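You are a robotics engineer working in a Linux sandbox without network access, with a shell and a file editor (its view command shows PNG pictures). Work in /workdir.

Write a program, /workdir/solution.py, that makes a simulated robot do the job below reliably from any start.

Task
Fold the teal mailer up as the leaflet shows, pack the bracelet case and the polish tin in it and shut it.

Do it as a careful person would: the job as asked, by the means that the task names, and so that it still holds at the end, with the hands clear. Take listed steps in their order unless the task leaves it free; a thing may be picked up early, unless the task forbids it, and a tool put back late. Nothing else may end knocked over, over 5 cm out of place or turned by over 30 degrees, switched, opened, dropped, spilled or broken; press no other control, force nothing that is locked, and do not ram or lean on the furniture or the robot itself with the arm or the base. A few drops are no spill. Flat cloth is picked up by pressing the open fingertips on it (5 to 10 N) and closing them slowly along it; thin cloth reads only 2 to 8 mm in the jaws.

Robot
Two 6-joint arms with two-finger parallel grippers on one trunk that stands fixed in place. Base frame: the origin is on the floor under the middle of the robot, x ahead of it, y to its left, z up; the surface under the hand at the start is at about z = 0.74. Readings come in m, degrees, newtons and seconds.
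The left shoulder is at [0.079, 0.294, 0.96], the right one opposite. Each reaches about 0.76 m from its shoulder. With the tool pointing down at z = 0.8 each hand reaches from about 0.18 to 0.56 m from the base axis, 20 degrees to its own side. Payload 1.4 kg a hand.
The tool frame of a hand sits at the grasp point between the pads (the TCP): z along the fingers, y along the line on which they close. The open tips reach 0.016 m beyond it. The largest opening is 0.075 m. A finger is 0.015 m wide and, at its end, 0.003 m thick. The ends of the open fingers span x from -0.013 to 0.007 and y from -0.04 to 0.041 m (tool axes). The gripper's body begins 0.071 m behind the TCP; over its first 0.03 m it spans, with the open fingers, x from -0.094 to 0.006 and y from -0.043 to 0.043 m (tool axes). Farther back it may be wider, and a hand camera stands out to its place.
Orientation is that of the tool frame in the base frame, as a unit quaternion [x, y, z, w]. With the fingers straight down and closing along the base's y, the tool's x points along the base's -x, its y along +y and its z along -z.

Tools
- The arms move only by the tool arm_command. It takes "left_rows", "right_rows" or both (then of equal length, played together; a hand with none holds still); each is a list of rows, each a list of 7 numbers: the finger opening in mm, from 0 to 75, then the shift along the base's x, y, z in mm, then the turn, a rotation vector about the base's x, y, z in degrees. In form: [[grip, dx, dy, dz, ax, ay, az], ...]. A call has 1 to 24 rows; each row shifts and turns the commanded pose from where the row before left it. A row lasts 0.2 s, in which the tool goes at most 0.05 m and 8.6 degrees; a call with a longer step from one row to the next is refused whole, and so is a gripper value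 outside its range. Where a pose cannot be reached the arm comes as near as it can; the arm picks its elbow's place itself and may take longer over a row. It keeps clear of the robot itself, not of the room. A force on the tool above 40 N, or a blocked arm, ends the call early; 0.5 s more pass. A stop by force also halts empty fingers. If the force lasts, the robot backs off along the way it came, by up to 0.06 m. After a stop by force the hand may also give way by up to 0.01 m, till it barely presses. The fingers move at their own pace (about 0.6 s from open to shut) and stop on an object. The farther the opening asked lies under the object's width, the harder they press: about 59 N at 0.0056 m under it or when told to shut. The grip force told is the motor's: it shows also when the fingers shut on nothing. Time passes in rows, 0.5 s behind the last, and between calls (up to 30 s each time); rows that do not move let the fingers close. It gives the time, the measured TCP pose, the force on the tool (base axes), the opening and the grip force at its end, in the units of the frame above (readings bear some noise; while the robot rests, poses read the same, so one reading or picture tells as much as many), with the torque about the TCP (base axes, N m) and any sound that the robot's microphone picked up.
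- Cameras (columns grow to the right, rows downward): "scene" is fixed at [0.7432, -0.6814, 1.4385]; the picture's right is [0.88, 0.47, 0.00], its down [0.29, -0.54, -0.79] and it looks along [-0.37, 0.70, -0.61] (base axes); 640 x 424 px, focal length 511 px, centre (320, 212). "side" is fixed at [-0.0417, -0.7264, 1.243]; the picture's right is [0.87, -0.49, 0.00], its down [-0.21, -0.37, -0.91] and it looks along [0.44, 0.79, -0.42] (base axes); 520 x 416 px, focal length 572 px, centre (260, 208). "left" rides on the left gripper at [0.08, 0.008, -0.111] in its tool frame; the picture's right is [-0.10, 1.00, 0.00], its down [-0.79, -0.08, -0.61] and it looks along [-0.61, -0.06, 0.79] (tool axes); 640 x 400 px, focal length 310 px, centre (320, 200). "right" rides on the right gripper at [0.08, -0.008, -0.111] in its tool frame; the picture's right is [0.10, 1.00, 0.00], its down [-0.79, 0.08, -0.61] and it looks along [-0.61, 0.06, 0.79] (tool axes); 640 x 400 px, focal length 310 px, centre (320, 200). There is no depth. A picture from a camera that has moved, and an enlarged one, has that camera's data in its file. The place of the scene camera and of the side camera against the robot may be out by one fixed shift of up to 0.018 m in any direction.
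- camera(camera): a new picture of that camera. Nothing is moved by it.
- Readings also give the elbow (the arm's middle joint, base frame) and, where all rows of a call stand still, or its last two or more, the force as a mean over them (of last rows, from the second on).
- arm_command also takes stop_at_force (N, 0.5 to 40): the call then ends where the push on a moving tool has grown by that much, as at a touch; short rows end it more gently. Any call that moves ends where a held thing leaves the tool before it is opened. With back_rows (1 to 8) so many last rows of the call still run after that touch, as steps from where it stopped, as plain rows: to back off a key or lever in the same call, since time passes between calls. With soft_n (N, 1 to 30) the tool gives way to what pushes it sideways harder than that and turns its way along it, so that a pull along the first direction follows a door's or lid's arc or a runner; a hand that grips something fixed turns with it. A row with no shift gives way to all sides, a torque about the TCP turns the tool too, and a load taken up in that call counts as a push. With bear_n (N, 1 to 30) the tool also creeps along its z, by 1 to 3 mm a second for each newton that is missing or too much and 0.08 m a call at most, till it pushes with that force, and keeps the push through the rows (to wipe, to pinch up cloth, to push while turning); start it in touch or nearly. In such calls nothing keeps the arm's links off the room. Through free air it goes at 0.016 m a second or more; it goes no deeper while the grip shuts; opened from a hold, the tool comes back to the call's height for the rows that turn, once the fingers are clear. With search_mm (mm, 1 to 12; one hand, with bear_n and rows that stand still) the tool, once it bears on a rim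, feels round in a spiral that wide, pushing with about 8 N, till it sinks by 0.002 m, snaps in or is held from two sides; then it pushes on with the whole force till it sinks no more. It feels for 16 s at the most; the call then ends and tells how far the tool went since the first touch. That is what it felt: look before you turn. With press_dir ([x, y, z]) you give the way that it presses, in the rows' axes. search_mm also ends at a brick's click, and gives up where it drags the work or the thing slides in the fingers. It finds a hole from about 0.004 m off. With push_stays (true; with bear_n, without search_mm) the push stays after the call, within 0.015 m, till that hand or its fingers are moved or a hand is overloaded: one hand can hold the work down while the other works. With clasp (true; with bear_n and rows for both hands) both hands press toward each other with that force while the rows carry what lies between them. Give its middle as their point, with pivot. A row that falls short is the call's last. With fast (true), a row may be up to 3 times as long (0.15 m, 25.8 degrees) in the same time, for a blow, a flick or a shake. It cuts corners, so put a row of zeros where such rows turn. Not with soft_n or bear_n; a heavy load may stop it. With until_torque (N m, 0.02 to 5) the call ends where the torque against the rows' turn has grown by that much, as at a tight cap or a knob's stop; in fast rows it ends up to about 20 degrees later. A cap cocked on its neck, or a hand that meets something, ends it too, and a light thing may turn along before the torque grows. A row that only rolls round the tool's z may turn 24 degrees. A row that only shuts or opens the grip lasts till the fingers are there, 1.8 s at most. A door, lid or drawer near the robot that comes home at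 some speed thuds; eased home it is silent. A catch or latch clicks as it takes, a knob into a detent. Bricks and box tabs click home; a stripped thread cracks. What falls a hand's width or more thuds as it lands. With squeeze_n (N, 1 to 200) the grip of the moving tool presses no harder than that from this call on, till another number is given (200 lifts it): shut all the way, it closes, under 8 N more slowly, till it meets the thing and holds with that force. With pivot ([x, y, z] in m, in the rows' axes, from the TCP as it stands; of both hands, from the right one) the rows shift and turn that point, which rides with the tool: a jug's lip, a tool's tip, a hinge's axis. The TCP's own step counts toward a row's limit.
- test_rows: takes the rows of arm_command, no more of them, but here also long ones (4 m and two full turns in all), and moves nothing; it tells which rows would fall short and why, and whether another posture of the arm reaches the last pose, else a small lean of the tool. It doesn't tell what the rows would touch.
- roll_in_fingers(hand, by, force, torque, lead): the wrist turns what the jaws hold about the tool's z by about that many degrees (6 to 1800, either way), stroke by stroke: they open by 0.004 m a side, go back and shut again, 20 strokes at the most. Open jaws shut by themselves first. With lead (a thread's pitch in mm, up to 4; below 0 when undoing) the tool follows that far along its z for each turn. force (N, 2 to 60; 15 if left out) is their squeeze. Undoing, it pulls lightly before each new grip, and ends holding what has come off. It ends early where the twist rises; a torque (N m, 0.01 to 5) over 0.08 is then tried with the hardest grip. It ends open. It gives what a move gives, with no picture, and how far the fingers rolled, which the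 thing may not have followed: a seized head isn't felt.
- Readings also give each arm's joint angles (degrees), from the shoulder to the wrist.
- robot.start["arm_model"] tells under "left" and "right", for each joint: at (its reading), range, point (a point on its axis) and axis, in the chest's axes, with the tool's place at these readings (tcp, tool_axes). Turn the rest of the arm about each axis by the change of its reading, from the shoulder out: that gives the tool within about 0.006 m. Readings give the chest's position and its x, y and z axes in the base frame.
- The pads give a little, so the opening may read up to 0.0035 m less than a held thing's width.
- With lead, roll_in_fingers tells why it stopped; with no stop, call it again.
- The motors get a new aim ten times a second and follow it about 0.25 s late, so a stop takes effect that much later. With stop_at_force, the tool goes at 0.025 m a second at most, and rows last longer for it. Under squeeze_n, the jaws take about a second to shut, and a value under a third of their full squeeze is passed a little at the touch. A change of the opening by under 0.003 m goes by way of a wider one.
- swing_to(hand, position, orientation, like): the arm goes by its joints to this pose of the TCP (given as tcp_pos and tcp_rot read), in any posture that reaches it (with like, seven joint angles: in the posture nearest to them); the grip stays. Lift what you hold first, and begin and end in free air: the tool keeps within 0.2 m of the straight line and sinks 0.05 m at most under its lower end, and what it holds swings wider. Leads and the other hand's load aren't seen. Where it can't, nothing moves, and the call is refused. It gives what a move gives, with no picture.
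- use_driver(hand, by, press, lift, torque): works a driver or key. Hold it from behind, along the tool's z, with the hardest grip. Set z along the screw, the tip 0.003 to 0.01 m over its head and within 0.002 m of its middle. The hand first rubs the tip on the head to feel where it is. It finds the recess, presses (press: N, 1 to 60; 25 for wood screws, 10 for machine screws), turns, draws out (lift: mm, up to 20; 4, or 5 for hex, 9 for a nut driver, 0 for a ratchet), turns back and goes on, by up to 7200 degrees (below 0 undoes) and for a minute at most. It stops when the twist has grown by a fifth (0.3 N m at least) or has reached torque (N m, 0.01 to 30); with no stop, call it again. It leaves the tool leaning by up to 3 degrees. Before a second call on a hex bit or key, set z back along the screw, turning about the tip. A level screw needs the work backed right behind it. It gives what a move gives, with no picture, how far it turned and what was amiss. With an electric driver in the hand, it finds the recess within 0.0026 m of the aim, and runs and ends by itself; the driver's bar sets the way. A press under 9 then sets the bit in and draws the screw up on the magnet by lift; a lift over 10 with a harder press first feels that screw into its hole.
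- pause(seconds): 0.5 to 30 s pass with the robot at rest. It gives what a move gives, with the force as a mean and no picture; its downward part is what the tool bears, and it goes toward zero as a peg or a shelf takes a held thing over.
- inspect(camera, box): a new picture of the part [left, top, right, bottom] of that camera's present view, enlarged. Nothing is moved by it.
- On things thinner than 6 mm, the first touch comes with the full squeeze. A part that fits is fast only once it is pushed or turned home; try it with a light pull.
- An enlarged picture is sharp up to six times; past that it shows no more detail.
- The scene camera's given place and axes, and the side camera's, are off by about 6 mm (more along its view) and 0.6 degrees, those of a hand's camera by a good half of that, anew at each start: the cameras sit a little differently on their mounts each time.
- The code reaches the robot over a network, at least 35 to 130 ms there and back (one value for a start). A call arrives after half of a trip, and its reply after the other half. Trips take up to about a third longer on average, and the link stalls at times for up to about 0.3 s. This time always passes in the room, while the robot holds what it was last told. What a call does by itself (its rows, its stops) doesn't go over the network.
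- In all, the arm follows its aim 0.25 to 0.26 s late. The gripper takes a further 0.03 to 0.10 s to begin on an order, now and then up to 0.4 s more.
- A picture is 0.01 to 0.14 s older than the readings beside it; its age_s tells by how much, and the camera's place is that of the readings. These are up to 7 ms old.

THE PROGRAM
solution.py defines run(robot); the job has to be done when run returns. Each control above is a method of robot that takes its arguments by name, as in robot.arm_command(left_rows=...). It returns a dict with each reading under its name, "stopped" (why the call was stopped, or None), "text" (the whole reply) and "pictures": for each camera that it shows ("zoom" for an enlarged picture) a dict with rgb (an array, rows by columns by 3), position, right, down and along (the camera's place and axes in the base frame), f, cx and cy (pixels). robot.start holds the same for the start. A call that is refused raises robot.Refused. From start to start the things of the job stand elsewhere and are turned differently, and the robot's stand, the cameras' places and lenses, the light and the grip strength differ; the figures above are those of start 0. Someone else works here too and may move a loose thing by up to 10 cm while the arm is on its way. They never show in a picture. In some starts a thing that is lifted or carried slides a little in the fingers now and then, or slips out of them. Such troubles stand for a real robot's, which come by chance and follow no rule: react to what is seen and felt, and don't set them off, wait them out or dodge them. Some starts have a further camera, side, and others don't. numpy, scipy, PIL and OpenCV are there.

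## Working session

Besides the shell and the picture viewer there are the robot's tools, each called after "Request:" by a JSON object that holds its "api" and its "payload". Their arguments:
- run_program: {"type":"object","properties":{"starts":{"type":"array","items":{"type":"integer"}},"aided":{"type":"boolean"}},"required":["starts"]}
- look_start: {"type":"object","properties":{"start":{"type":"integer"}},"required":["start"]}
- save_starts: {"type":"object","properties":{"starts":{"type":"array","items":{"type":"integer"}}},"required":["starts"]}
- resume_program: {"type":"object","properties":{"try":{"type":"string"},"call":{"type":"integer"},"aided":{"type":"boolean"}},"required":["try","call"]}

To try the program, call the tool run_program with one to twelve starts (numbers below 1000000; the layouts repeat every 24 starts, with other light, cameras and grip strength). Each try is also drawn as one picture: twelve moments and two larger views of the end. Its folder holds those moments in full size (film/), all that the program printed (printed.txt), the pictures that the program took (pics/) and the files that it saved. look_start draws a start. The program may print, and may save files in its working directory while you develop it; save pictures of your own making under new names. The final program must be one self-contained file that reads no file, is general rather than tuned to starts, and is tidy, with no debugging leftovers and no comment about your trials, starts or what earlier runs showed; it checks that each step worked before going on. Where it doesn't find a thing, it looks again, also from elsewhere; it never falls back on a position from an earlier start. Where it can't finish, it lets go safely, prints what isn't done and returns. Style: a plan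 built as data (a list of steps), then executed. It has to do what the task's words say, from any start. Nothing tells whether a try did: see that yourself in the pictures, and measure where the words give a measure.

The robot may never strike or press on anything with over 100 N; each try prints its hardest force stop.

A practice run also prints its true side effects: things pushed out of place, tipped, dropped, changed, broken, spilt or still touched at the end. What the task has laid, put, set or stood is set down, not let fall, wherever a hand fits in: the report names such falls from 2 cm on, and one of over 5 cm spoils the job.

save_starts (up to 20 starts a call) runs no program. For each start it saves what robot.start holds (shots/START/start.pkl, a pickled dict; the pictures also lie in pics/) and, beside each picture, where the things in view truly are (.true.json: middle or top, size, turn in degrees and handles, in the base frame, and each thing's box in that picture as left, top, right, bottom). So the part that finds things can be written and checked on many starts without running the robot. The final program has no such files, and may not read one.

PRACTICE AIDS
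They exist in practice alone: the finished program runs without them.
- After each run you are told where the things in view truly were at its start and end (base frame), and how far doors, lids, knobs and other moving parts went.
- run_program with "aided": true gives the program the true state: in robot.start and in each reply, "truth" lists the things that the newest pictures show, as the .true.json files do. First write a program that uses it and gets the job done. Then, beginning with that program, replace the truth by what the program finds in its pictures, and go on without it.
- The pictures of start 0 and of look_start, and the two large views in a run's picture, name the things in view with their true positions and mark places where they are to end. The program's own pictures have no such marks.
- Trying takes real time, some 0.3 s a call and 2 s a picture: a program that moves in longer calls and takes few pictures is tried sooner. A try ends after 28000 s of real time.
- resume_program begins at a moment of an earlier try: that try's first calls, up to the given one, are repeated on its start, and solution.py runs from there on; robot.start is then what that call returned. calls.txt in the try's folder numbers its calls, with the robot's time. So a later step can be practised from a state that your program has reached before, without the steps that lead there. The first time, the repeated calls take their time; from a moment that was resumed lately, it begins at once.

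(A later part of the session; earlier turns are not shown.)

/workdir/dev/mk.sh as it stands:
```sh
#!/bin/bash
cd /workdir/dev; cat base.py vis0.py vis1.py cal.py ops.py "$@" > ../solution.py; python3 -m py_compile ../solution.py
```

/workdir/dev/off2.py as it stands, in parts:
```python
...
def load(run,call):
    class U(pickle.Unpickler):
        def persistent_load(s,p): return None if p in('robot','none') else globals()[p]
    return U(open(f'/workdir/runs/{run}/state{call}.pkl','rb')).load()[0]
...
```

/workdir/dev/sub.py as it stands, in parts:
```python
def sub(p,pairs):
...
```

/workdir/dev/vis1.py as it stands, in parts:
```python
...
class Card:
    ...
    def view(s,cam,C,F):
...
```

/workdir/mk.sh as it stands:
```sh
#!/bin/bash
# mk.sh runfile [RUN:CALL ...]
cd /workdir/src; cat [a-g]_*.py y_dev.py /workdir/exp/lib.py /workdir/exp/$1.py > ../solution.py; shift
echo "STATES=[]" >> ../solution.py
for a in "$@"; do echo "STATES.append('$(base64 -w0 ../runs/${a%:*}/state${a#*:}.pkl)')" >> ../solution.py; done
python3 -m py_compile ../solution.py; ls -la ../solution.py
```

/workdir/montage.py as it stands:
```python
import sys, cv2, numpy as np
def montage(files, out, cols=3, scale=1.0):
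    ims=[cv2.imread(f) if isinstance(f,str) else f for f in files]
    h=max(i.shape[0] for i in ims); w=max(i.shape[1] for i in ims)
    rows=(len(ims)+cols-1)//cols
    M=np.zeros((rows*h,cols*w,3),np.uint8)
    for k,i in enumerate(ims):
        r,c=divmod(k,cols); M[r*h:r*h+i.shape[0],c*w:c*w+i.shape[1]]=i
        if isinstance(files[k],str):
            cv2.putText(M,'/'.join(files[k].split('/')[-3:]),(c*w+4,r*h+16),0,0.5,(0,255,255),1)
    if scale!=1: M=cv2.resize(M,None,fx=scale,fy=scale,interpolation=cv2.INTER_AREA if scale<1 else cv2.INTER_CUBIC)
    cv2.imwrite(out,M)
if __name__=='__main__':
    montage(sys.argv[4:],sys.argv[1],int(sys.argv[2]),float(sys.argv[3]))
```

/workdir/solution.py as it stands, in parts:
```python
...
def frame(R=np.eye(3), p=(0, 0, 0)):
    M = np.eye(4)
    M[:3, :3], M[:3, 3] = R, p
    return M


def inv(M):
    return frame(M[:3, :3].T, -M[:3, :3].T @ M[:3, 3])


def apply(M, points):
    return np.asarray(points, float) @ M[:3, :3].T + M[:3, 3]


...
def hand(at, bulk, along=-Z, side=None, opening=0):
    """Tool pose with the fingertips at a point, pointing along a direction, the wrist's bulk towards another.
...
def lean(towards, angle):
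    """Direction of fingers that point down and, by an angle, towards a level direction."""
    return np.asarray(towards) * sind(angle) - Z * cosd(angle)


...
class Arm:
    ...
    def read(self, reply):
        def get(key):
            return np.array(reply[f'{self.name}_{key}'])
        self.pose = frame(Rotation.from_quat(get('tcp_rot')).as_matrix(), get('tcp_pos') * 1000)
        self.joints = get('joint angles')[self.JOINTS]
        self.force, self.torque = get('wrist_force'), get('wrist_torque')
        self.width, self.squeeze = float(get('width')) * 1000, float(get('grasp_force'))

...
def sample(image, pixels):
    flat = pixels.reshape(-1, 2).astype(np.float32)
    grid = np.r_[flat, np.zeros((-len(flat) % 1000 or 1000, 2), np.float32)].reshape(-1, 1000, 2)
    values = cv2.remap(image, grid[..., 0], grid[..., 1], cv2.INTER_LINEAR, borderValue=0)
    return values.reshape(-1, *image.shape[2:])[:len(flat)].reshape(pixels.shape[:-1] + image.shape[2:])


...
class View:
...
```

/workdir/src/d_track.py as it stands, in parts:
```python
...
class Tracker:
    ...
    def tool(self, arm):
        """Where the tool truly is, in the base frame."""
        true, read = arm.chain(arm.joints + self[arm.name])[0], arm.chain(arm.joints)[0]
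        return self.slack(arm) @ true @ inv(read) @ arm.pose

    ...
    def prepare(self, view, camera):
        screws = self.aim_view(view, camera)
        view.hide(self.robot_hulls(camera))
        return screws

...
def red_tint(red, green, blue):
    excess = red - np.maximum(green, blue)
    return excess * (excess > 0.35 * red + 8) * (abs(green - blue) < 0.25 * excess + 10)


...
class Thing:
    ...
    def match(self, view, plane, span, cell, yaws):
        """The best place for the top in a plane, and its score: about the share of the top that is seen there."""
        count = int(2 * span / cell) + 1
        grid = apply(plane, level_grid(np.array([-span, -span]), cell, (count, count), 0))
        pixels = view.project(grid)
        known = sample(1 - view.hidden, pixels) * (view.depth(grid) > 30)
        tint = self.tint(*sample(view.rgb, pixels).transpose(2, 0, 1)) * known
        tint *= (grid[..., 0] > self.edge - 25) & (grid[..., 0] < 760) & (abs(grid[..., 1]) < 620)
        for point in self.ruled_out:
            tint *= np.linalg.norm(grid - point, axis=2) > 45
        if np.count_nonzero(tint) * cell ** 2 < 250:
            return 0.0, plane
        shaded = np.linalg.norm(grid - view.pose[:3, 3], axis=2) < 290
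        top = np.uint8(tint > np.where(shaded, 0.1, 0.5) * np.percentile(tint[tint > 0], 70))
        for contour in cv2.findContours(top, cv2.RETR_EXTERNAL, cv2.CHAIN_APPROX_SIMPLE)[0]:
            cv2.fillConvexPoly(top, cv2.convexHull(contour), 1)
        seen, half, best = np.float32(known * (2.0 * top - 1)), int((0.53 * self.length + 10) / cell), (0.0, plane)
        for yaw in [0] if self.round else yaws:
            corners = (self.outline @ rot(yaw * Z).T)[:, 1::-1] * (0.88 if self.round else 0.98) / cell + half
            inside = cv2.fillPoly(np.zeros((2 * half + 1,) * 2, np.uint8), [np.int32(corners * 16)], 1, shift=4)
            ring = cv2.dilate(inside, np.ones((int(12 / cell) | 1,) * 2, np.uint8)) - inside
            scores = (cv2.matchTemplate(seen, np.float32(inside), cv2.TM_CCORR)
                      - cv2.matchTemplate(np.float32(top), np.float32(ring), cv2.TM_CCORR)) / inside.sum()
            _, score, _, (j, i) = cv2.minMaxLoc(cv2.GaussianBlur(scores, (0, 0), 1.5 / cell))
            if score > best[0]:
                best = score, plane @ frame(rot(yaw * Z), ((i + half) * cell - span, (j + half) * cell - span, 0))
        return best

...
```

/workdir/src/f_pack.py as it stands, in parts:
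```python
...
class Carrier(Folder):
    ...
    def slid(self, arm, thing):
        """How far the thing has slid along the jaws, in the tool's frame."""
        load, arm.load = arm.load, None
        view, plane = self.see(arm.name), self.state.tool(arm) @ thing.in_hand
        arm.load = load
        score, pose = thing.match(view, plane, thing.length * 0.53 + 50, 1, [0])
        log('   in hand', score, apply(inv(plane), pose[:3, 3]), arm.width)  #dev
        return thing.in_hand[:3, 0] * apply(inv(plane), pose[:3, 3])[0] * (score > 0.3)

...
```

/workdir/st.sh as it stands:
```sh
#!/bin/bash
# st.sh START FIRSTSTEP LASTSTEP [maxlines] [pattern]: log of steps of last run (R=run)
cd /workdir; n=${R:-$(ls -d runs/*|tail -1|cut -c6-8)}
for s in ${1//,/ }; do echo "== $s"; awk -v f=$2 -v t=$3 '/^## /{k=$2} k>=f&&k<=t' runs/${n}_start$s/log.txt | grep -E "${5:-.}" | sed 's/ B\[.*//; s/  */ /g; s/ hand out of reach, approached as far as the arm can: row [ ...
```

```bash
cd /workdir; ls runs/076_start16/pics | grep -E '^(55[0-9]|56[0-9]|65[0-9]|66[0-9]).*png' | tr '\n' ' '; grep -h "in hand" runs/07[456]_*/log.txt | sed 's/  */ /g' | sort | uniq -c | sort -k4 | head -120 | awk '{printf "%s | ", $0} END{print ""}' | sed 's/ *1  *in hand//g'
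```

```text
551_zoom.png 556_left.png 562_right.png 566_zoom.png 656_zoom.png 657_zoom.png 658_scene.png 659_zoom.png 662_zoom.png 663_zoom.png 664_left.png 665_scene.png 666_side.png 667_left.png 668_right.png  0.4 [39.7 -0.2 0. ] 41.3 | 0.4 [39.7 0.7 0. ] 41.5 | 0.5 [ 1.7 -0.2 0. ] 41.5 | 0.5 [-0.2 -0.2 -0. ] 41.5 | 0.5 [-1.2 1.7 0. ] 41.7 | 0.6 [-1.2 0.7 -0. ] 41.1 | 0.6 [-1.2 1.7 0. ] 41.6 | 0.6 [-3.2 0.7 0. ] 41.7 | 0.6 [0.7 1.7 0. ] 41.7 | 0.7 [ 2.7 -2.2 0. ] 41.7 | 0.7 [-0.2 0.7 0. ] 41.1 | 0.7 [-1.2 -0.2 -0. ] 41.2 | 0.7 [-1.2 0.7 0. ] 41.6 | 0.7 [-2.2 -1.2 0. ] 41.3 | 0.7 [-2.2 0.7 0. ] 41.2 | 0.7 [-2.2 1.7 0. ] 41.7 | 0.7 [3.7 0.7 0. ] 41.2 | 0.7 [4.4 1.4 0. ] 49.8 | 0.8 [ 0.4 -0.6 -0. ] 50.4 | 0.8 [ 0.4 -0.6 0. ] 50.2 | 0.8 [ 0.4 -0.6 0. ] 50.3 | 0.8 [ 0.7 -0.2 0. ] 41.3 | 0.8 [ 0.7 -0.2 0. ] 41.5 | 0.8 [ 0.7 0.7 -0. ] 41.3 | 0.8 [ 1.4 -0.6 0. ] 49.7 | 0.8 [ 1.4 -0.6 0. ] 50.2 | 0.8 [ 1.4 -0.6 0. ] 50.3 | 0.8 [ 1.7 -0.2 0. ] 41.2 | 0.8 [ 1.7 -1.2 0. ] 41.5 | 0.8 [ 2.4 -0.6 0. ] 50.3 | 0.8 [ 3.4 -0.6 0. ] 50.0 | 0.8 [ 3.4 -0.6 0. ] 50.2 | 0.8 [ 3.7 -0.2 0. ] 41.6 | 0.8 [ 3.7 0.7 -0. ] 41.6 |       3  in hand 0.8 [ 4.4 -0.6 0. ] 50.0 | 0.8 [ 4.4 -0.6 0. ] 50.3 | 0.8 [ 4.7 -0.2 0. ] 41.5 | 0.8 [ 6.7 -0.2 0. ] 41.5 | 0.8 [ 7.7 -0.2 0. ] 41.5 |       2  in hand 0.8 [-0.2 -0.2 0. ] 41.4 | 0.8 [-0.2 -0.2 0. ] 41.5 | 0.8 [-0.2 0.7 0. ] 41.5 | 0.8 [-0.2 0.7 0. ] 41.7 | 0.8 [-0.2 1.7 0. ] 41.4 | 0.8 [-0.6 -0.6 0. ] 50.0 | 0.8 [-0.6 -0.6 0. ] 50.1 |       3  in hand 0.8 [-0.6 -0.6 0. ] 50.2 |       2  in hand 0.8 [-0.6 -0.6 0. ] 50.3 | 0.8 [-0.6 0.4 -0. ] 50.1 | 0.8 [-0.6 0.4 0. ] 49.9 |       2  in hand 0.8 [-0.6 0.4 0. ] 50.2 | 0.8 [-1.2 -0.2 0. ] 41.0 | 0.8 [-1.2 -0.2 0. ] 41.7 | 0.8 [-1.2 -2.2 0. ] 41.5 |       2  in hand 0.8 [-1.2 1.7 0. ] 41.4 | 0.8 [-1.2 1.7 0. ]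 41.9 |       2  in hand 0.8 [-1.6 -0.6 0. ] 50.0 | 0.8 [-1.6 -0.6 0. ] 50.1 | 0.8 [-1.6 -0.6 0. ] 50.2 | 0.8 [-1.6 -0.6 0. ] 50.3 | 0.8 [-1.6 0.4 -0. ] 50.1 | 0.8 [-1.6 0.4 -0. ] 50.2 | 0.8 [-1.6 0.4 0. ] 49.8 | 0.8 [-1.6 0.4 0. ] 50.0 | 0.8 [-1.6 0.4 0. ] 50.1 | 0.8 [-1.6 0.4 0. ] 50.3 | 0.8 [-1.6 1.4 0. ] 50.2 | 0.8 [-2.2 1.7 0. ] 41.2 | 0.8 [-2.6 -0.6 -0. ] 50.3 |       2  in hand 0.8 [-2.6 -0.6 0. ] 50.1 | 0.8 [-2.6 -0.6 0. ] 50.2 | 0.8 [-2.6 -1.6 0. ] 50.2 | 0.8 [-2.6 -1.6 0. ] 50.3 | 0.8 [-2.6 0.4 -0. ] 50.1 | 0.8 [-2.6 0.4 0. ] 50.4 | 0.8 [-3.6 -0.6 0. ] 49.8 | 0.8 [-3.6 -0.6 0. ] 49.9 | 0.8 [-3.6 -0.6 0. ] 50.1 | 0.8 [-3.6 -0.6 0. ] 50.2 | 0.8 [-3.6 -0.6 0. ] 50.4 | 0.8 [-3.6 0.4 0. ] 50.0 | 0.8 [-3.6 0.4 0. ] 50.4 | 0.8 [-3.6 1.4 0. ] 49.8 | 0.8 [-3.6 2.4 0. ] 50.2 | 0.8 [-4.6 -0.6 0. ] 50.1 | 0.8 [-4.6 -0.6 0. ] 50.2 | 0.8 [-5.6 -0.6 0. ] 50.2 | 0.8 [-5.6 0.4 -0. ] 50.2 | 0.8 [-5.6 0.4 0. ] 50.2 | 0.8 [-6.6 1.4 0. ] 50.2 | 0.8 [-7.6 0.4 0. ] 50.3 | 0.8 [0.4 0.4 0. ] 50.0 |       2  in hand 0.8 [0.4 0.4 0. ] 50.3 | 0.8 [0.4 0.4 0. ] 50.5 | 0.8 [0.4 1.4 0. ] 50.0 | 0.8 [0.4 1.4 0. ] 50.2 | 0.8 [0.7 0.7 0. ] 41.5 | 0.8 [0.7 1.7 0. ] 41.6 | 0.8 [1.4 0.4 0. ] 49.8 | 0.8 [1.4 0.4 0. ] 50.3 | 0.8 [1.7 0.7 0. ] 41.6 | 0.8 [1.7 1.7 0. ] 41.6 | 0.8 [2.7 0.7 0. ] 41.6 | 0.8 [3.7 0.7 0. ] 41.2 | 0.8 [4.7 0.7 0. ] 41.2 | 0.8 [5.7 0.7 0. ] 41.7 | 0.8 [9.4 0.4 0. ] 48.4 | 
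```

```bash
cd /workdir; grep -nE "camera|inspect" runs/076_start16/calls.txt | awk -F: '{print $2 $3 $4}' | grep -E '^ *(5[5-7][0-9]|65[0-9]|66[0-9])' | cut -c1-80 | head -30; ls runs/076_start16/pics | grep png | tail -130 | tr '\n' ' '
```

```text
552 764.5 s camera
554 765.6 s camera
562 774.6 s camera
563 774.8 s camera
569 780.4 s inspect
573 784.8 s camera
574 785.1 s inspect
575 785.4 s inspect
576 785.7 s camera
577 785.9 s inspect
578 786.3 s camera
579 786.5 s camera
650 841.1 s camera
658 849.1 s camera
659 849.3 s camera
665 854.7 s inspect
422_zoom.png 423_zoom.png 424_left.png 430_left.png 434_zoom.png 436_zoom.png 438_zoom.png 440_zoom.png 442_zoom.png 444_zoom.png 449_zoom.png 451_zoom.png 454_zoom.png 457_zoom.png 462_zoom.png 463_zoom.png 464_left.png 470_right.png 482_zoom.png 485_right.png 489_left.png 499_left.png 503_left.png 511_zoom.png 517_right.png 518_zoom.png 523_right.png 535_zoom.png 539_right.png 543_left.png 551_zoom.png 556_left.png 562_right.png 566_zoom.png 577_zoom.png 584_right.png 590_right.png 596_zoom.png 600_zoom.png 603_left.png 605_left.png 613_left.png 614_left.png 621_zoom.png 625_left.png 626_zoom.png 627_zoom.png 628_scene.png 629_zoom.png 630_left.png 631_left.png 632_scene.png 633_side.png 634_left.png 635_right.png 638_left.png 640_left.png 642_left.png 646_left.png 648_left.png 656_zoom.png 657_zoom.png 658_scene.png 659_zoom.png 662_zoom.png 663_zoom.png 664_left.png 665_scene.png 666_side.png 667_left.png 668_right.png 671_left.png 673_left.png 687_zoom.png 688_zoom.png 691_zoom.png 692_zoom.png 693_left.png 694_scene.png 695_side.png 696_left.png 697_right.png 700_left.png 702_left.png 710_left.png 711_left.png 717_zoom.png 727_zoom.png 728_zoom.png 731_zoom.png 732_zoom.png 733_left.png 736_left.png 738_left.png 747_left.png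 748_left.png 754_zoom.png 758_left.png 759_left.png 761_left.png 765_right.png 768_zoom.png 774_zoom.png 776_left.png 783_zoom.png 785_zoom.png 787_zoom.png 789_zoom.png 791_zoom.png 793_zoom.png 795_zoom.png 798_zoom.png 801_zoom.png 802_zoom.png 803_zoom.png 804_left.png 809_zoom.png 813_zoom.png 814_zoom.png 815_zoom.png 816_left.png 818_left.png 821_zoom.png 825_zoom.png 826_zoom.png 827_left.png 828_left.png 830_zoom.png 831_scene.png 832_side.png 
```

```bash
cd /workdir; python3 montage.py pics/m.png 2 1 runs/076_start16/pics/614_left.png runs/076_start16/pics/711_left.png runs/076_start16/pics/605_left.png runs/076_start16/pics/621_zoom.png
```

```text
(no output)
```

View /workdir/pics/m.png

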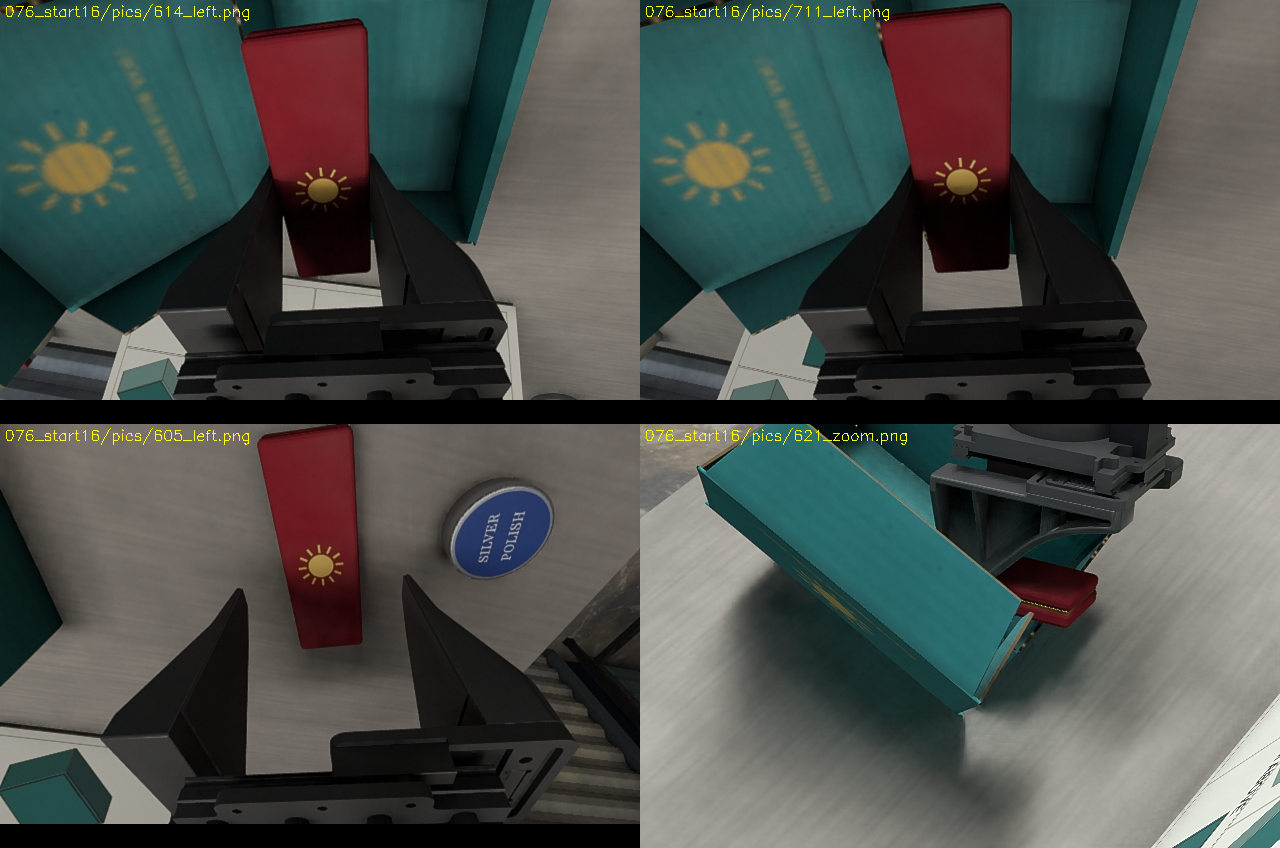

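```bash
cd /workdir; python3 - <<'P'
import cv2,numpy as np
im=cv2.imread('runs/076_start16/pics/614_left.png')[...,::-1]
for y in range(170,290,10): print(y, im[y-1:y+2,352:356].reshape(-1,3).mean(0).round(), im[y-1:y+2,390:394].reshape(-1,3).mean(0).round(), im[y-1:y+2,350:358].reshape(-1,3).std(0).round(1))
P
grep -n "def prepare" -A32 src/d_track.py; sed -n '/^class View/,/^def /p' src/a_geom.py src/b_robot.py | head -50
```

```text
170 [102.  31.  36.] [27. 65. 64.] [0.9 0.8 0.6]
180 [64. 17. 20.] [34. 68. 67.] [3.6 1.3 1.6]
190 [25.  4.  4.] [19. 20. 20.] [4.  3.2 1.6]
200 [13.  1.  2.] [24. 23. 23.] [2.8 0.7 0.9]
210 [6. 1. 1.] [25. 24. 23.] [1.7 0.9 0.8]
220 [8. 1. 1.] [28. 26. 26.] [0.9 0.8 0.7]
230 [10.  1.  2.] [21. 19. 19.] [0.6 0.9 0.7]
240 [15.  2.  2.] [26. 26. 24.] [1.1 0.9 0.8]
250 [16.  2.  2.] [27. 27. 25.] [1.4 1.  1. ]
260 [18.  2.  4.] [28. 28. 26.] [0.7 0.6 0.7]
270 [18.  2.  2.] [34. 33. 31.] [1.9 0.6 1.1]
280 [108. 104.  96.] [39. 38. 36.] [3.8 3.5 3.4]
89:    def prepare(self, view, camera):
90-        screws = self.aim_view(view, camera)
91-        view.hide(self.robot_hulls(camera))
92-        return screws
93-
94-    def linearise(self, view, camera):
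95-        """The visible rim points, and how far each moves along its normal with each part of the state."""
96-        screws = self.prepare(view, camera)
97-        place = self.place()
98-        frames = CARD.frames(place, self['creases'])
99-        rims = CARD.rims(view, frames)
100-        doubtful = CARD.carries[[self.sigma(name) > self.DOUBT for name in CREASES]].any(0)
101-        index, X, pixels, normals, outer = (values[~doubtful[CARD.panel[rims[0]]]] for values in rims)
102-        slope = np.stack([np.sum((view.project(X + 0.1 * d) - pixels) * normals, 1) * 10 for d in np.eye(3)], 1)
103-
104-        def column(axis, point):
105-            return slope @ axis if point is None else np.radians(np.sum(slope * np.cross(axis, X - point), 1))
106-        J = np.zeros((len(index), len(self.x)))
107-        for i, axis, point in screws:
108-            J[:, i] = -column(axis, point)
109-        for i, axis, point in zip(self.at['place'], (Z, N, V), (place[:3, 3], None, None)):
110-            J[:, i] = column(axis, point)
111-        for k, name in enumerate(CREASES):
112-            M, (_, point, axis, _) = frames[k + 1], PANELS[name]
113-            turn = column(M[:3, :3] @ axis * self.mirror[1, 1], apply(M, point))
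114-            J[:, self.at[name][0]] = turn * CARD.carries[k, CARD.panel[index]]
115-        return index, pixels, normals, outer, J
116-
117-    def search(self, view, pixels, normals, outer, A, start, spread):
118-        """Cross-entropy search for the whitened state that lays the rims on the picture's edges."""
119-        _, sizes, basis = np.linalg.svd(A, full_matrices=False)
120-        basis = basis[sizes * spread > 0.4 * np.sqrt(min(len(A), 30))]
121-        if not len(basis):
```

```bash
cd /workdir; cat src/b_robot.py | sed -n 1,146p; cat runs/076_start16/pics/614_left.json | head -c 600; grep -n "class View" -A50 src/*.py | cut -d- -f3- | head -70
```

```text
# ---------------------------------------------------------------- the robot

class Trouble(Exception):
    """A step could not be done."""


class Bump(Trouble):
    """A move was stopped by force."""


class Arm:
    JOINTS = [0, 1, 3, 4, 5, 6]
    STIFFNESS = np.array([70, 70, 70, 35, 10, 10.0])
    EASY_RANGE = np.array([[-140, -80, 36, -83, 10, -113], [160, 110, 141, 83, 170, 113]])

    def __init__(self, name, start):
        model = start['arm_model'][name]
        chest = frame(np.array(start['chest axes']).T, np.array(start['chest position']) * 1000)
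        self.name, self.side = name, 1 if name == 'left' else -1
        self.zero = np.array(model['at'])[self.JOINTS]
        self.points = apply(chest, np.array(model['point'])[self.JOINTS] * 1000)
        self.axes = unit(np.array(model['axis'])[self.JOINTS] @ chest[:3, :3].T)
        self.read(start)
        self.home, self.command, self.grip = self.pose.copy(), self.pose.copy(), 75.0
        self.easy_joints, self.shoulder = self.joints, self.points[0]
        self.lens_shift, self.load = np.zeros(3), None

    def read(self, reply):
        def get(key):
            return np.array(reply[f'{self.name}_{key}'])
        self.pose = frame(Rotation.from_quat(get('tcp_rot')).as_matrix(), get('tcp_pos') * 1000)
        self.joints = get('joint angles')[self.JOINTS]
        self.force, self.torque = get('wrist_force'), get('wrist_torque')
        self.width, self.squeeze = float(get('width')) * 1000, float(get('grasp_force'))

    def chain(self, joints):
        """Tool pose, joint axes and points on them at these joint angles."""
        M, axes, points = np.eye(4), [], []
        for axis, point, turn in zip(self.axes, self.points, joints - self.zero):
            axes.append(M[:3, :3] @ axis)
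            points.append(apply(M, point))
            M = M @ about(point, axis * turn)
        return M @ self.home, np.array(axes), np.array(points)

    def solve(self, goal, joints):
        """Joint angles for a tool pose, and whether they reach it."""
        for _ in range(30):
            M, axes, points = self.chain(joints)
            error = np.r_[goal[:3, 3] - M[:3, 3], 200 * cv2.Rodrigues(goal[:3, :3] @ M[:3, :3].T)[0].ravel()]
            if np.abs(error).max() < 0.05:
                break
            J = np.c_[np.cross(axes, M[:3, 3] - points), 200 * axes].T
            step = np.degrees(np.linalg.solve(J.T @ J + 25 * np.eye(6), J.T @ error))
            joints = joints + step * min(1, 25 / np.abs(step).max())
        return joints, np.abs(error).max() < 1

    def margin(self, *poses):
        """Degrees that the joints have to spare at the worst of these tool poses."""
        least, joints = np.inf, self.easy_joints
        for pose in poses:
            joints, reached = self.solve(pose, joints)
            if not reached:
                return -90.0
            least = min(least, (joints - self.EASY_RANGE[0]).min(), (self.EASY_RANGE[1] - joints).min())
        return least


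class Link:
    """Calls to the robot; keeps the arms' readings and commanded poses."""

    def __init__(self, robot):
        self.robot = robot
        self.arms = {name: Arm(name, robot.start) for name in ('left', 'right')}
        self.text, self.clicks = '', 0

    def call(self, control, **arguments):
        try:
            reply = getattr(self.robot, control)(**arguments)
        except self.robot.Refused as refusal:
            raise Trouble(f'the robot refused a call ({refusal})') from refusal
        if 'left_tcp_pos' in reply:
            self.text = reply['text']
            self.clicks += sum(line.count('click') for line in self.text.splitlines() if line.startswith('heard'))
            for arm in self.arms.values():
                arm.read(reply)
        return reply

    def picture(self, camera, box=None):
        if box is None:
            reply = self.call('camera', camera=camera)
        else:
            reply = self.call('inspect', camera=camera, box=[int(b) for b in box])
        return View(next(iter(reply['pictures'].values())))

    def follow(self, ways, step=35, turn=8, **options):
        """Lead each arm through its list of (commanded pose, opening); what cannot be reached is skipped."""
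        paths, setbacks = {arm: self.divide(arm, way, step, turn) for arm, way in ways.items()}, 0
        while any(paths.values()) and setbacks < 4:
            count = min(24, max(map(len, paths.values())))
            parts = {arm: (path + (path[-1:] or [(arm.command, arm.grip)]) * count)[:count] for arm, path in paths.items()}
            paths = {arm: path[count:] for arm, path in paths.items()}
            if not self.play(parts, options):
                paths = {arm: self.divide(arm, self.remainder(arm, parts[arm]) + path, step, turn) for arm, path in paths.items()}
                setbacks += 1

    @staticmethod
    def distance(A, B, step, turn):
        return max(np.linalg.norm(B[:3, 3] - A[:3, 3]) / step, np.linalg.norm(rotvec(B[:3, :3] @ A[:3, :3].T)) / turn)

    def divide(self, arm, way, step, turn):
        path, last, grip = [], arm.command, arm.grip
        for pose, opening in way:
            count = int(self.distance(last, pose, step, turn)) + 1
            spin, shift = rotvec(pose[:3, :3] @ last[:3, :3].T), pose[:3, 3] - last[:3, 3]
            for s in np.arange(1, count + 1) / count:
                path.append((about(last[:3, 3], s * spin, s * shift) @ last, grip + s * (opening - grip)))
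            last, grip = pose, opening
        return path

    def remainder(self, arm, part):
        reached = int(np.argmin([self.distance(arm.command, pose, 1, 0.3) for pose, _ in part]))
        return part[min(reached + 2 * ('out of reach' in self.text), len(part) - 1):]

    def play(self, parts, options):
        """One call; False if it ended early without a bump."""
        rows, lags = {}, {arm: frame(p=arm.command[:3, 3] - arm.pose[:3, 3]) for arm in parts}
        for arm, part in parts.items():
            rows[arm.name + '_rows'] = [
                [float(x) for x in (np.clip(grip, 0, 75), *(B[:3, 3] - A[:3, 3]), *rotvec(B[:3, :3] @ A[:3, :3].T))]
                for A, (B, grip) in zip([arm.command] + [pose for pose, _ in part], part)]
        stopped = self.call('arm_command', **rows, **options)['stopped']
        short = dict(re.findall(r'(left|right) hand out of reach[^:]*: row (\d+)', self.text))
        count = max(map(len, parts.values()))
        played = min(map(int, short.values()), default=count)
        for arm, part in parts.items():
            arm.command, arm.grip = part[played - 1]
            if arm.name in short:
                arm.command = min(arm.pose.copy(), lags[arm] @ arm.pose, key=lambda pose: self.distance(pose, arm.command, 1, 90))
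        if not stopped:
            return played == count
        for arm in self.arms.values():
            arm.command = arm.pose.copy()
        if 'left the tool' not in stopped and 'stop_at_force' not in options:
            raise Bump(stopped)
        return 'stop_at_force' in options

{"position": [0.3488, 0.1365, 0.9607], "right": [0.0429, 0.9921, -0.1183], "down": [0.8336, 0.0297, 0.5516], "along": [0.5507, -0.1223, -0.8257], "f": 309.5, "cx": 320.0, "cy": 200.0, "age_s": 0.034}src/c_card.py:15:class View:
    def __init__(self, picture):
        U, _, W = np.linalg.svd(np.array([picture['right'], picture['down'], picture['along']], float).T)
        self.pose = self.given = frame(U @ W, np.array(picture['position']) * 1000)
        self.focal, self.centre = picture['f'], np.array([picture['cx'], picture['cy']]) - 0.5
        self.rgb = cv2.GaussianBlur(picture['rgb'].astype(np.float32), (0, 0), 0.7)
        self.size = np.array(self.rgb.shape[1::-1])
        red, green, blue = self.rgb.transpose(2, 0, 1)
        self.teal = (np.minimum(green, 1.1 * blue) - red) / (green + 25)

    def project(self, points):
        local = apply(inv(self.pose), points)
        return self.centre + self.focal * local[..., :2] / np.maximum(local[..., 2:], 1)

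    def depth(self, points):
        return apply(inv(self.pose), points)[..., 2]

    def rays(self, pixels):
        pixels = np.asarray(pixels, float)
        local = np.concatenate([(pixels - self.centre) / self.focal, np.ones(pixels.shape[:-1] + (1,))], -1)
        return local @ self.pose[:3, :3].T

    def on_level(self, pixels, z):
        rays = self.rays(pixels)
        return self.pose[:3, 3] + rays * (z - self.pose[2, 3]) / np.minimum(rays[..., 2:], -1e-6)

    def hide(self, hulls):
        """Mark the pixels that convex clouds of points may cover."""
        self.hidden = np.zeros(self.teal.shape, np.uint8)
        for points in hulls:
            points = points[self.depth(points) > 15]
            if len(points) > 2:
                cv2.fillConvexPoly(self.hidden, cv2.convexHull(np.int32(self.project(points).clip(-9999, 9999))), 1)
        self.hidden = cv2.dilate(self.hidden, np.ones((7, 7), np.uint8)).astype(np.float32)

    def evidence(self, pixels, normals, outer, offsets):
        """How much it looks like the rim of a teal panel at each offset along each normal (0 to 1)."""
        if not hasattr(self, 'tensor'):
            logs = np.log(self.rgb + 12)
            gx, gy = (cv2.Sobel(logs, cv2.CV_32F, *d, scale=1 / 8) for d in ((1, 0), (0, 1)))
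            self.tensor = cv2.GaussianBlur(np.dstack([(gx * gx).mean(2), (gx * gy).mean(2), (gy * gy).mean(2)]), (0, 0), 0.8)
        line, step = pixels[:, None] + offsets[:, None] * normals[:, None], normals[:, None]
        xx, xy, yy = sample(self.tensor, line).transpose(2, 0, 1)
        nx, ny = normals.T[..., None]
        across = np.maximum(xx * nx * nx + 2 * xy * nx * ny + yy * ny * ny, 0)
        strength = np.sqrt(across) * (across / (xx + yy + 1e-6)) ** 3
        inside = np.clip((sample(self.teal, line - 3.5 * step) - 0.1) / 0.08, 0, 1)
        outside = np.clip((0.18 - sample(self.teal, line + 4 * step)) / 0.08, 0, 1)
        peaks = strength * (strength >= cv2.dilate(strength, np.ones((1, 3), np.uint8)))
        return np.clip((peaks - 0.012) / 0.03, 0, 1) * inside * np.where(outer[:, None], outside, 0.8)
```

```bash
cd /workdir; cat dev/sub.py; python3 - <<'P'
exec(open('dev/sub.py').read())
sub('src/d_track.py',[
("""    return excess * (excess > 0.35 * red + 8) * (abs(green - blue) < 0.25 * excess + 10)""",
 """    return excess * (excess > np.minimum(0.35 * red + 8, 0.6 * red + 1.5)) * (abs(green - blue) < 0.25 * excess + 10)"""),
("""        tint = self.tint(*sample(view.rgb, pixels).transpose(2, 0, 1)) * known
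""","""        colours = sample(view.rgb, pixels).transpose(2, 0, 1)
        tint, lit = self.tint(*colours) * known, np.clip(colours.max(0) / 20 - 0.6, 0, 1)
"""),
("np.where(shaded, 0.1, 0.5)","np.where(shaded, 0.04, 0.5)"),
("np.float32(known * (2.0 * top - 1)), int(","np.float32(known * np.where(top, 1, -lit)), int("),
])
sub('src/f_pack.py',[
("thing.length * 0.53 + 50, 1, [0])","thing.length * 0.53 + 40, 1, [0])"),
("[0] * (score > 0.3)","[0] * (score > 0.48)"),
])
P
./mk.sh b; cat > dev/inhand.py <<'P'
import sys,json,pickle,os
os.chdir('/tmp'); src=open('/workdir/solution.py').read(); exec(src)
class R: Refused=Exception; start={}
class U(pickle.Unpickler):
    def persistent_load(s,p): return None if p in('robot','none') else globals()[p]
    def find_class(s,m,n): return globals()[n] if n in globals() and not m.startswith('numpy') else super().find_class(m,n)
d='/workdir/runs/076_start16/'
j,_,_=U(open(d+'state549.pkl','rb')).load(); JOB[0]=j
for call,pic in((561,614),(657,711)):
    for l in open(d+'data.txt'):
        n,side,cmd,pose,q,F,tq,tip,w,sq=eval(l)
        if n<=call and side=='left': a=j.link.arms[side]; a.pose=np.array(pose); a.joints=np.array(q); a.width=w; a.force=np.array(F); a.torque=np.array(tq)
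    p=json.load(open(d+'pics/%d_left.json'%pic)); p['rgb']=cv2.imread(d+'pics/%d_left.png'%pic)[...,::-1]
    v=View(p); j.state.prepare(v,'left'); t=j.things['bracelet case']
    for pitch in(0,15):
        pose=hand((0,0,-12),N,lean(N,pitch)); t.in_hand=inv(pose)@frame(hand((0,0,0),-pose[:3,0]*[1,1,0],Z)[:3,:3],(0,0,0))
        plane=j.state.tool(a)@t.in_hand; s,ps=t.match(v,plane,t.length*.53+40,1,[0]); print(pic,pitch,round(s,2),apply(inv(plane),ps[:3,3]).round(1))
P
python3 dev/inhand.py
```

```text
def sub(p,pairs):
    s=open(p).read()
    for a,b in pairs:
        if isinstance(a,tuple):
            i=s.index(a[0]); k=s.index(a[1],i); s=s[:i]+b+s[k:]
        else:
            assert s.count(a)==1,(a,s.count(a)); s=s.replace(a,b)
    open(p,'w').write(s)
-rw-r--r-- 1 agent agent 106257 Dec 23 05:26 ../solution.py
614 0 0.78 [-0.2  0.7  0. ]
614 15 0.77 [-17.2   0.7  -0. ]
711 0 0.82 [ 4.7 -0.2 -0. ]
711 15 0.78 [-17.2   0.7  -0. ]
```

```bash
cd /workdir; for s in 9 10 11 14 16 17 18 19 20 23; do echo -n "$s: "; awk '/^## /{k=$2} k>=18&&k<=20' runs/076_start$s/log.txt | grep -E "peak|scan" | sed 's/ F .*//; s/  */ /g; s/margin.*//; s/^[0-9]* >> //' | tr '\n' ';' | cut -c1-330; echo; done; for s in 9 10 11 14 16 17 18 19 20 23; do echo -n "$s: "; grep -E ">> (up|home|a47)" runs/076_start$s/log.txt | tail -n +2 | sed 's/  */ /g; s/\. / /g; s/\.\]/]/g; s/^[0-9]* >> //; s/ w .*//' | tr '\n' ';' | cut -c1-300; echo; done
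```

```text
9: peak fw=172 ; scan fw 102.5 true 102.5 ; scan nw 12.5 true 21.2 ;peak nw=172 ; scan nw 102.5 true 102.9 ;

10: peak fw=172 ; scan fw 102.5 true 102.4 ; scan nw 20.0 true 21.4 ; scan nw 20.0 true 21.4 ;peak nw=172 ; scan nw 102.5 true 102.8 ;

11: peak fw=172 ; scan fw 102.5 true 102.5 ; scan nw 12.5 true 21.2 ; scan nw 12.5 true 21.2 ; scan nw 20.0 true 21.2 ;peak nw=172 ; scan nw 107.5 true 102.9 ;

14: peak fw=172 ; scan fw 102.5 true 102.0 ; scan nw 22.5 true 21.5 ; scan nw 17.5 true 21.5 ;peak nw=172 bw=1 tilt 1; scan nw 102.5 true 102.8 ;

16: peak fw=172 tilt 2; scan fw 100.0 true 102.6 ; scan nw 15.0 true 21.3 ; scan nw 17.5 true 21.3 ;peak nw=172 tilt 1; scan nw 102.5 true 102.7 ;

17: peak fw=168 ; scan fw 92.5 true 100.0 ; scan fw 100.0 true 100.0 ; scan nw 25.0 true 21.7 ; scan nw 22.5 true 21.7 ;peak nw=172 ; scan nw 100.0 true 102.8 ; scan nw 102.5 true 102.8 ;

18: peak fw=172 ; scan fw 102.5 true 102.6 ; scan nw 20.0 true 21.3 ; scan nw 20.0 true 21.3 ; scan nw 20.0 true 21.3 ;peak nw=172 ; scan nw 102.5 true 102.7 ;

19: peak fw=172 ; scan fw 102.5 true 102.5 ; scan nw 20.0 true 21.6 ; scan nw 20.0 true 21.6 ; scan nw 20.0 true 21.6 ; scan nw 20.0 true 21.6 ; scan nw 20.0 true 21.6 ;peak nw=172 ; scan nw 107.5 true 102.7 ;

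20: peak fw=172 fbe=101 ; scan fw 102.5 true 102.4 ; scan nw 2.5 true 21.1 ; scan nw 5.0 true 21.1 ; scan nw 17.5 true 21.1 ; scan nw 17.5 true 21.1 ; scan nw 7.5 true 21.1 ; scan nw 5.0 true 21.1 ; scan nw 20.0 true 21.1 ; scan nw 20.0 true 21.1 ; scan nw 20.0 true 21.1 ; scan nw 12.5 true 21.1 ;peak nw=172 ; scan nw 107.5 true 102

23: peak fw=172 ; scan fw 102.5 true 102.6 ; scan fw 102.5 true 102.6 ; scan nw 15.0 true 21.4 ; scan nw 15.0 true 21.4 ; scan nw 20.0 true 21.4 ;peak nw=172 fbe=92 ; scan nw 102.5 true 102.7 ;

9: upright wt=68 fw=91 nfe=95 ffe=101 F [ 4 -3 2] tip [ 1 -44 60];up lid=21 bw=90 fbe=90 F [2 3 1] tip [ 3 31 156];a47 lid=42 bw=90 F [-1 0 2] tip [-2 46 87];home F [-0 0 0] tip [ 2 -54 55];

10: upright wt=69 fw=91 nfe=98 ffe=104 F [ 1 -3 1] tip [ 1 -44 58];up lid=21 bw=90 nbe=90 fw=98 F [1 3 0] tip [ 1 30 156];a47 lid=42 bw=90 nbe=90 F [-0 0 2] tip [-2 45 88];home F [-2 1 1] tip [ -1 -53 54];

11: upright F [ 5 -2 1] tip [ 3 -44 61];up lid=24 bw=90 nbe=90 iw=89 wt=90 fw=95 F [2 4 1] tip [ 1 28 157];a47 lid=46 bw=90 fbe=90 F [-0 1 3] tip [-3 42 87];home F [-5 2 -0] tip [ -0 -54 55];

14: upright fw=91 nfe=96 ffe=101 F [ 2 -4 2] tip [ 1 -45 59];up lid=27 bw=81 tilt 5 F [4 7 2] tip [ 3 32 167];a47 lid=45 bw=90 fbe=90 F [-1 0 2] tip [-0 44 88];home F [-3 1 0] tip [ -2 -54 54];

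16: upright iw=6 F [-2 -3 2] tip [ -2 -44 61];up lid=21 bw=90 fw=98 tilt 1 F [ 2 3 -0] tip [ 4 28 157];a47 lid=38 bw=90 fbe=90 F [4 3 2] tip [-4 46 89];home flap=97 bw=90 F [ 1 -1 24] tip [ -0 -54 76];

17: upright wt=70 fw=90 nfe=101 ffe=104 F [ 6 -4 2] tip [ 1 -44 58];up lid=27 bw=81 iw=88 nbe=89 wt=92 tilt 5 F [2 6 3] tip [ -1 32 169];a47 lid=-21 flap=91 bw=90 F [ 3 5 14] tip [ -4 42 121];home F [-0 1 -1] tip [ 1 -54 55];a47 F [3 2 1] tip [ 3 69 77];

18: upright fw=91 nfe=98 ffe=101 F [ 0 -1 1] tip [ 1 -45 60];up lid=28 bw=80 iw=87 nbe=90 wt=92 fw=100 tilt 6 F [2 5 3] tip [ 0 32 167];a47 lid=44 bw=90 fbe=90 F [2 2 3] tip [-4 44 87];home F [-2 1 1] tip [ -2 -53 54];

19: upright F [-1 -2 2] tip [ -2 -43 62];up bw=90 lid=21 fw=99 F [ 2 2 -0] tip [ -2 29 161];a47 lid=39 bw=90 fbe=90 F [-0 1 1] tip [-7 46 91];home F [-1 1 1] tip [ 0 -54 55];

20: upright wt=67 fw=91 ffe=103 nfe=100 F [-3 -2 0] tip [ -1 -44 60];up lid=25 bw=82 iw=89 wt=90 fw=101 tilt 5 F [3 5 4] tip [ -1 33 168];a47 lid=44 bw=90 F [0 1 3] tip [-6 44 88];home F [-2 2 0] tip [ -0 -54 55];

23: upright wt=68 fw=91 nfe=101 ffe=102 F [ 3 -2 1] tip [ 3 -45 59];up lid=24 bw=83 iw=88 wt=91 fw=100 tilt 5 F [2 6 3] tip [ 2 35 163];a47 lid=45 bw=90 fbe=90 F [ 0 -1 2] tip [-3 44 85];home F [-3 1 0] tip [ -1 -54 55];
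```

```bash
cd /workdir; R=076 ./st.sh 17 21 26 60 | grep -vE "thing|in hand|saved"
```

```text
== 17
## 21 lift the back wall t=633
458 left 0.84 nw=103/103~3
466 >> hoisted nbe=87 bw=49 tilt 49 F [ 0 -2 5] tip [83 37 79] w 1.1
471 left 0.91 nbe=84/83~0
 scan bw 17.5 true 19.2 margin 73.9
## 22 fold the flap t=655
476 right 0.92 bw=19/17~0
480 >> under F [0 0 1] tip [ 15 271 12] w 0.2
491 >> peak flap=106 bw=17 tilt 17 F [-1 1 1] tip [ 14 232 36] w 0.2
498 right 0.89
 scan flap 57.5 true 60.7 margin 33.6
## 23 fold the back wall up t=694
503 right 0.92 flap=61/61~1
509 >> up lid=27 bw=81 iw=88 nbe=89 wt=92 tilt 5 F [2 6 3] tip [ -1 32 169] w 0.0
513 scene 0.56 lid=10/8~4 nbe=85/83~0
## 24 pack the bracelet case t=724
526 left 0.59 bw=28/47~2
533 >> set F [ 1 -1 3] tip [-3 27 7] w 41.6
537 left 0.65 bw=28/48~2 lid=10/6~3 fbe=89/93~0
## 25 pack the polish tin t=747
551 left 0.89 bw=28/48~2 lid=10/6~3
558 >> set F [-0 0 -1] tip [ -0 -32 4] w 50.2
562 left 0.81 bw=28/48~2 lid=10/5~3
## 26 lead the lid over and tuck the flap in t=773
565 left 0.46 bw=28/47~2
569 right 0.00
570 scene 0.51
571 right 0.00
574 >> a47 lid=-21 flap=91 bw=90 F [ 3 5 14] tip [ -4 42 121] w 75.0
580 >> cradle lid=-62 flap=130 nbe=90 F [-2 3 1] tip [-0 42 65] w 75.0
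 trim [12.3 -4 -3.9] [ 0.3 -2.2 3.1]
582 left 0.00 bw=59/89~2 lid=-29/60~5 flap=99/61~4 nbe=88/84~0
583 scene 0.00 bw=59/89~2 lid=-29/60~5 flap=99/61~4 nbe=88/84~0
584 side 0.00 bw=59/89~2 lid=-29/60~5 flap=99/61~4 nbe=88/84~0
 search 0.1 [-45 578 292]
 search 0.6 [-24 406 236]
587 side 0.00 bw=59/89~4 lid=-29/60~6 flap=99/61~5 nbe=88/84~3
 shapes [0]
594 >> bent flap=93 bw=54 F [ 2 -1 -1] tip [ -1 -52 68] w 0.0
 trim [1.8 1.8 3.7] [ 1.3 -0.2 0.3] [ 1.8 4 -3.5] [-0 0.3 -0.6]
596 >> in3 flap=106 bw=51 F [-2 0 -0] tip [ 2 -43 70] w 0.0
 trim [ 0.5 -4.7 0.8] [-1.9 -9.3 -4.2] [2.5 3.9 4.1] [ 1.1 -2.5 4.4]
599 >> off bw=42 F [-9 -3 -1] tip [-1 35 40] w 75.0
602 scene 0.00 bw=42/89~2 lid=-27/77~4 flap=107/99~4
602 side 0.00 bw=42/89~2 lid=-27/77~4 flap=107/99~4
602 left 0.00 bw=42/89~2 lid=-27/77~4 flap=107/99~4
602 scene 0.00 bw=42/89~2 lid=-27/77~4 flap=107/60~4
```

```bash
cd /workdir; for s in 9 10 11 14 16 17 18 19 20 23; do echo -n "$s: "; awk '/^## /{k=$2} k>=23&&k<=25' runs/076_start$s/log.txt | grep -oE "(bw|lid)=[0-9-]+/[0-9-]+|^[0-9]+ (scene|side) [0-9.]+" | head -7| tr '\n' ' ' | cut -c1-330; echo; done; python3 montage.py pics/m.png 3 0.6 runs/076_start17/v509_up.png $(ls runs/076_start14/v*_up.png|tail -1) $(ls runs/076_start9/v*_up.png|tail -1) runs/076_start17/o513_scene.png runs/076_start17/o526_left.png runs/076_start17/o565_left.png
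```

```text
9: 495 scene 0.98 lid=8/8 bw=41/42 

10: 558 scene 0.84 lid=8/8 bw=41/41 605 scene 0.86 605 side 0.76 610 scene 0.82 610 side 0.74 

11: 529 scene 0.93 lid=10/7 bw=42/44 bw=40/44 

14: 525 scene 0.00 lid=11/8 526 side 0.72 bw=30/31 

16: 549 scene 0.76 lid=8/8 bw=42/42 bw=37/42 574 scene 0.00 bw=37/42 575 side 0.00 

17: 513 scene 0.56 lid=10/8 bw=28/47 bw=28/48 lid=10/6 bw=28/48 lid=10/6 

18: 511 scene 0.75 lid=11/11 bw=30/31 

19: 530 scene 0.78 lid=8/7 bw=42/43 

20: 522 scene 0.58 lid=10/8 bw=33/33 

23: 540 scene 0.81 lid=10/10 bw=34/34 
```

View /workdir/pics/m.png

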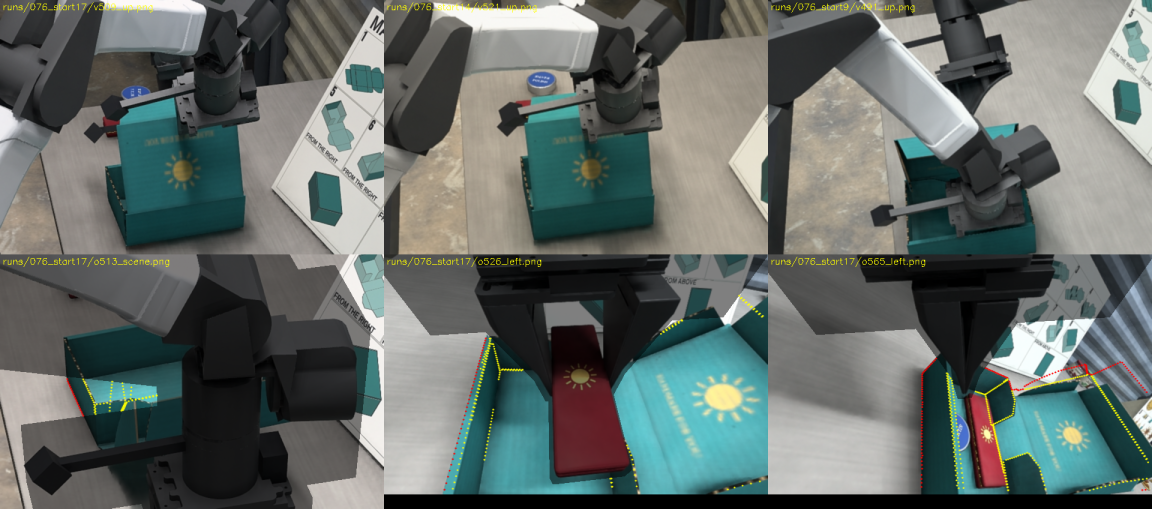

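```bash
cd /workdir; R=076 ./st.sh 20,9 20 20 40; grep -n "def scan" -A28 src/d_track.py; grep -n "DOUBT =" src/*.py; grep -n "def loosen" -A6 src/d_track.py
```

```text
== 20
## 20 fold the near wing t=568
403 left 0.72 fw=102/104~0
411 >> hoisted nw=41 tilt 41 F [-3 0 -1] tip [-24 -34 135] w 1.3
416 right 0.86
 scan nw 2.5 true 21.1 margin 6.0
417 scene 0.86
 scan nw 5.0 true 21.1 margin 0.9
418 side 0.94
 scan nw 17.5 true 21.1 margin 1.7
419 left 0.78
 scan nw 17.5 true 21.1 margin 1.6
421 right 0.92
 scan nw 7.5 true 21.1 margin 0.3
426 left 0.83 nw=1/10~2
433 >> hoisted nw=41 tilt 41 F [-2 1 -0] tip [-25 -33 134] w 1.2
438 right 0.89
 scan nw 5.0 true 21.1 margin 3.1
439 scene 0.86
 scan nw 20.0 true 21.1 margin 0.8
440 side 0.93
 scan nw 20.0 true 21.1 margin 1.8
441 left 0.77
 scan nw 20.0 true 21.1 margin 1.5
443 right 0.92
 scan nw 12.5 true 21.1 margin 1.6
448 right 0.69 nw=21/11~1
460 >> peak nw=172 F [3 1 7] tip [ 12 202 8] w 74.9
463 right 0.82
 scan nw 107.5 true 102.7 margin 12.3
saved 465 t 664.6
== 9
## 20 fold the near wing t=576
403 right 0.76
411 >> hoisted nw=41 tilt 42 F [-2 -0 -0] tip [-24 -35 134] w 1.1
416 left 0.87
 scan nw 12.5 true 21.2 margin 7.3
421 left 0.64 nw=21/11~1 fbe=92/88~0 fw=102/104~0
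433 >> peak nw=172 F [2 2 7] tip [ 9 201 10] w 75.0
436 left 0.69 fbe=92/88~0
 scan nw 102.5 true 102.9 margin 11.2
saved 438 t 642.4
175:    def scan(self, view, camera, name, angles):
176-        """How well a fitted picture agrees with each of these angles of a crease."""
177-        self.aim_view(view, camera)
178-        scores, creases = [], self['creases'].copy()
179-        for angle in angles:
180-            creases[CREASES.index(name)] = angle
181-            _, _, pixels, normals, outer = CARD.rims(view, CARD.frames(self.place(), creases))
182-            offsets = np.arange(-5, 5.1)
183-            found = view.evidence(pixels, normals, outer, offsets) * np.exp(-offsets ** 2 / 60)
184-            scores.append(np.sum(found.max(1) - 0.4))
185-        return np.array(scores)
186-
187-    def find_lens(self, arm):
188-        """Shift a hand's camera on its mount so that it sees the open fingertips where they are."""
189-        view = self.link.picture(arm.name, (200, 115, 440, 215))
190-        view.pose = mount = inv(arm.pose) @ view.pose
191-        tips, seen = [np.array([5.5, s * (arm.width / 2 + 1.3), 15.6]) for s in (-1, 1)], []
192-        for tip in tips:
193-            left, top = np.maximum(np.int32(view.project(tip)) - 70, 0)
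194-            window = view.rgb[top:top + 170, left:left + 140].max(2)
195-            dark = np.uint8(window < np.percentile(window, (5, 60)).mean())
196-            _, labels, stats, _ = cv2.connectedComponentsWithStats(dark)
197-            finger = labels == 1 + stats[1:, 4].argmax()
198-            row = np.flatnonzero(finger.any(1))[0]
199-            seen.append([left + np.nonzero(finger[row:row + 3])[1].mean(), top + row - 0.5])
200-
201-        def errors(shift):
202-            view.pose = frame(p=shift) @ mount
203-            return np.r_[(view.project(tips) - seen).ravel(), shift / 4]
src/d_track.py:9:    DOUBT = 15
35:    def loosen(self, name, sigma):
36-        self.P[self.at[name], self.at[name]] += np.square(sigma)
37-
38-    def place(self, values=None):
39-        """The mailer's frame in the base frame; it is left-handed if the lid lies to the robot's left."""
40-        yaw, x, y = self['place'] if values is None else values
41-        return frame(rot(yaw * Z), (x, y, TABLE + HALF_CARD)) @ np.diag([-1, -self.mirror[1, 1], 1, 1])
```

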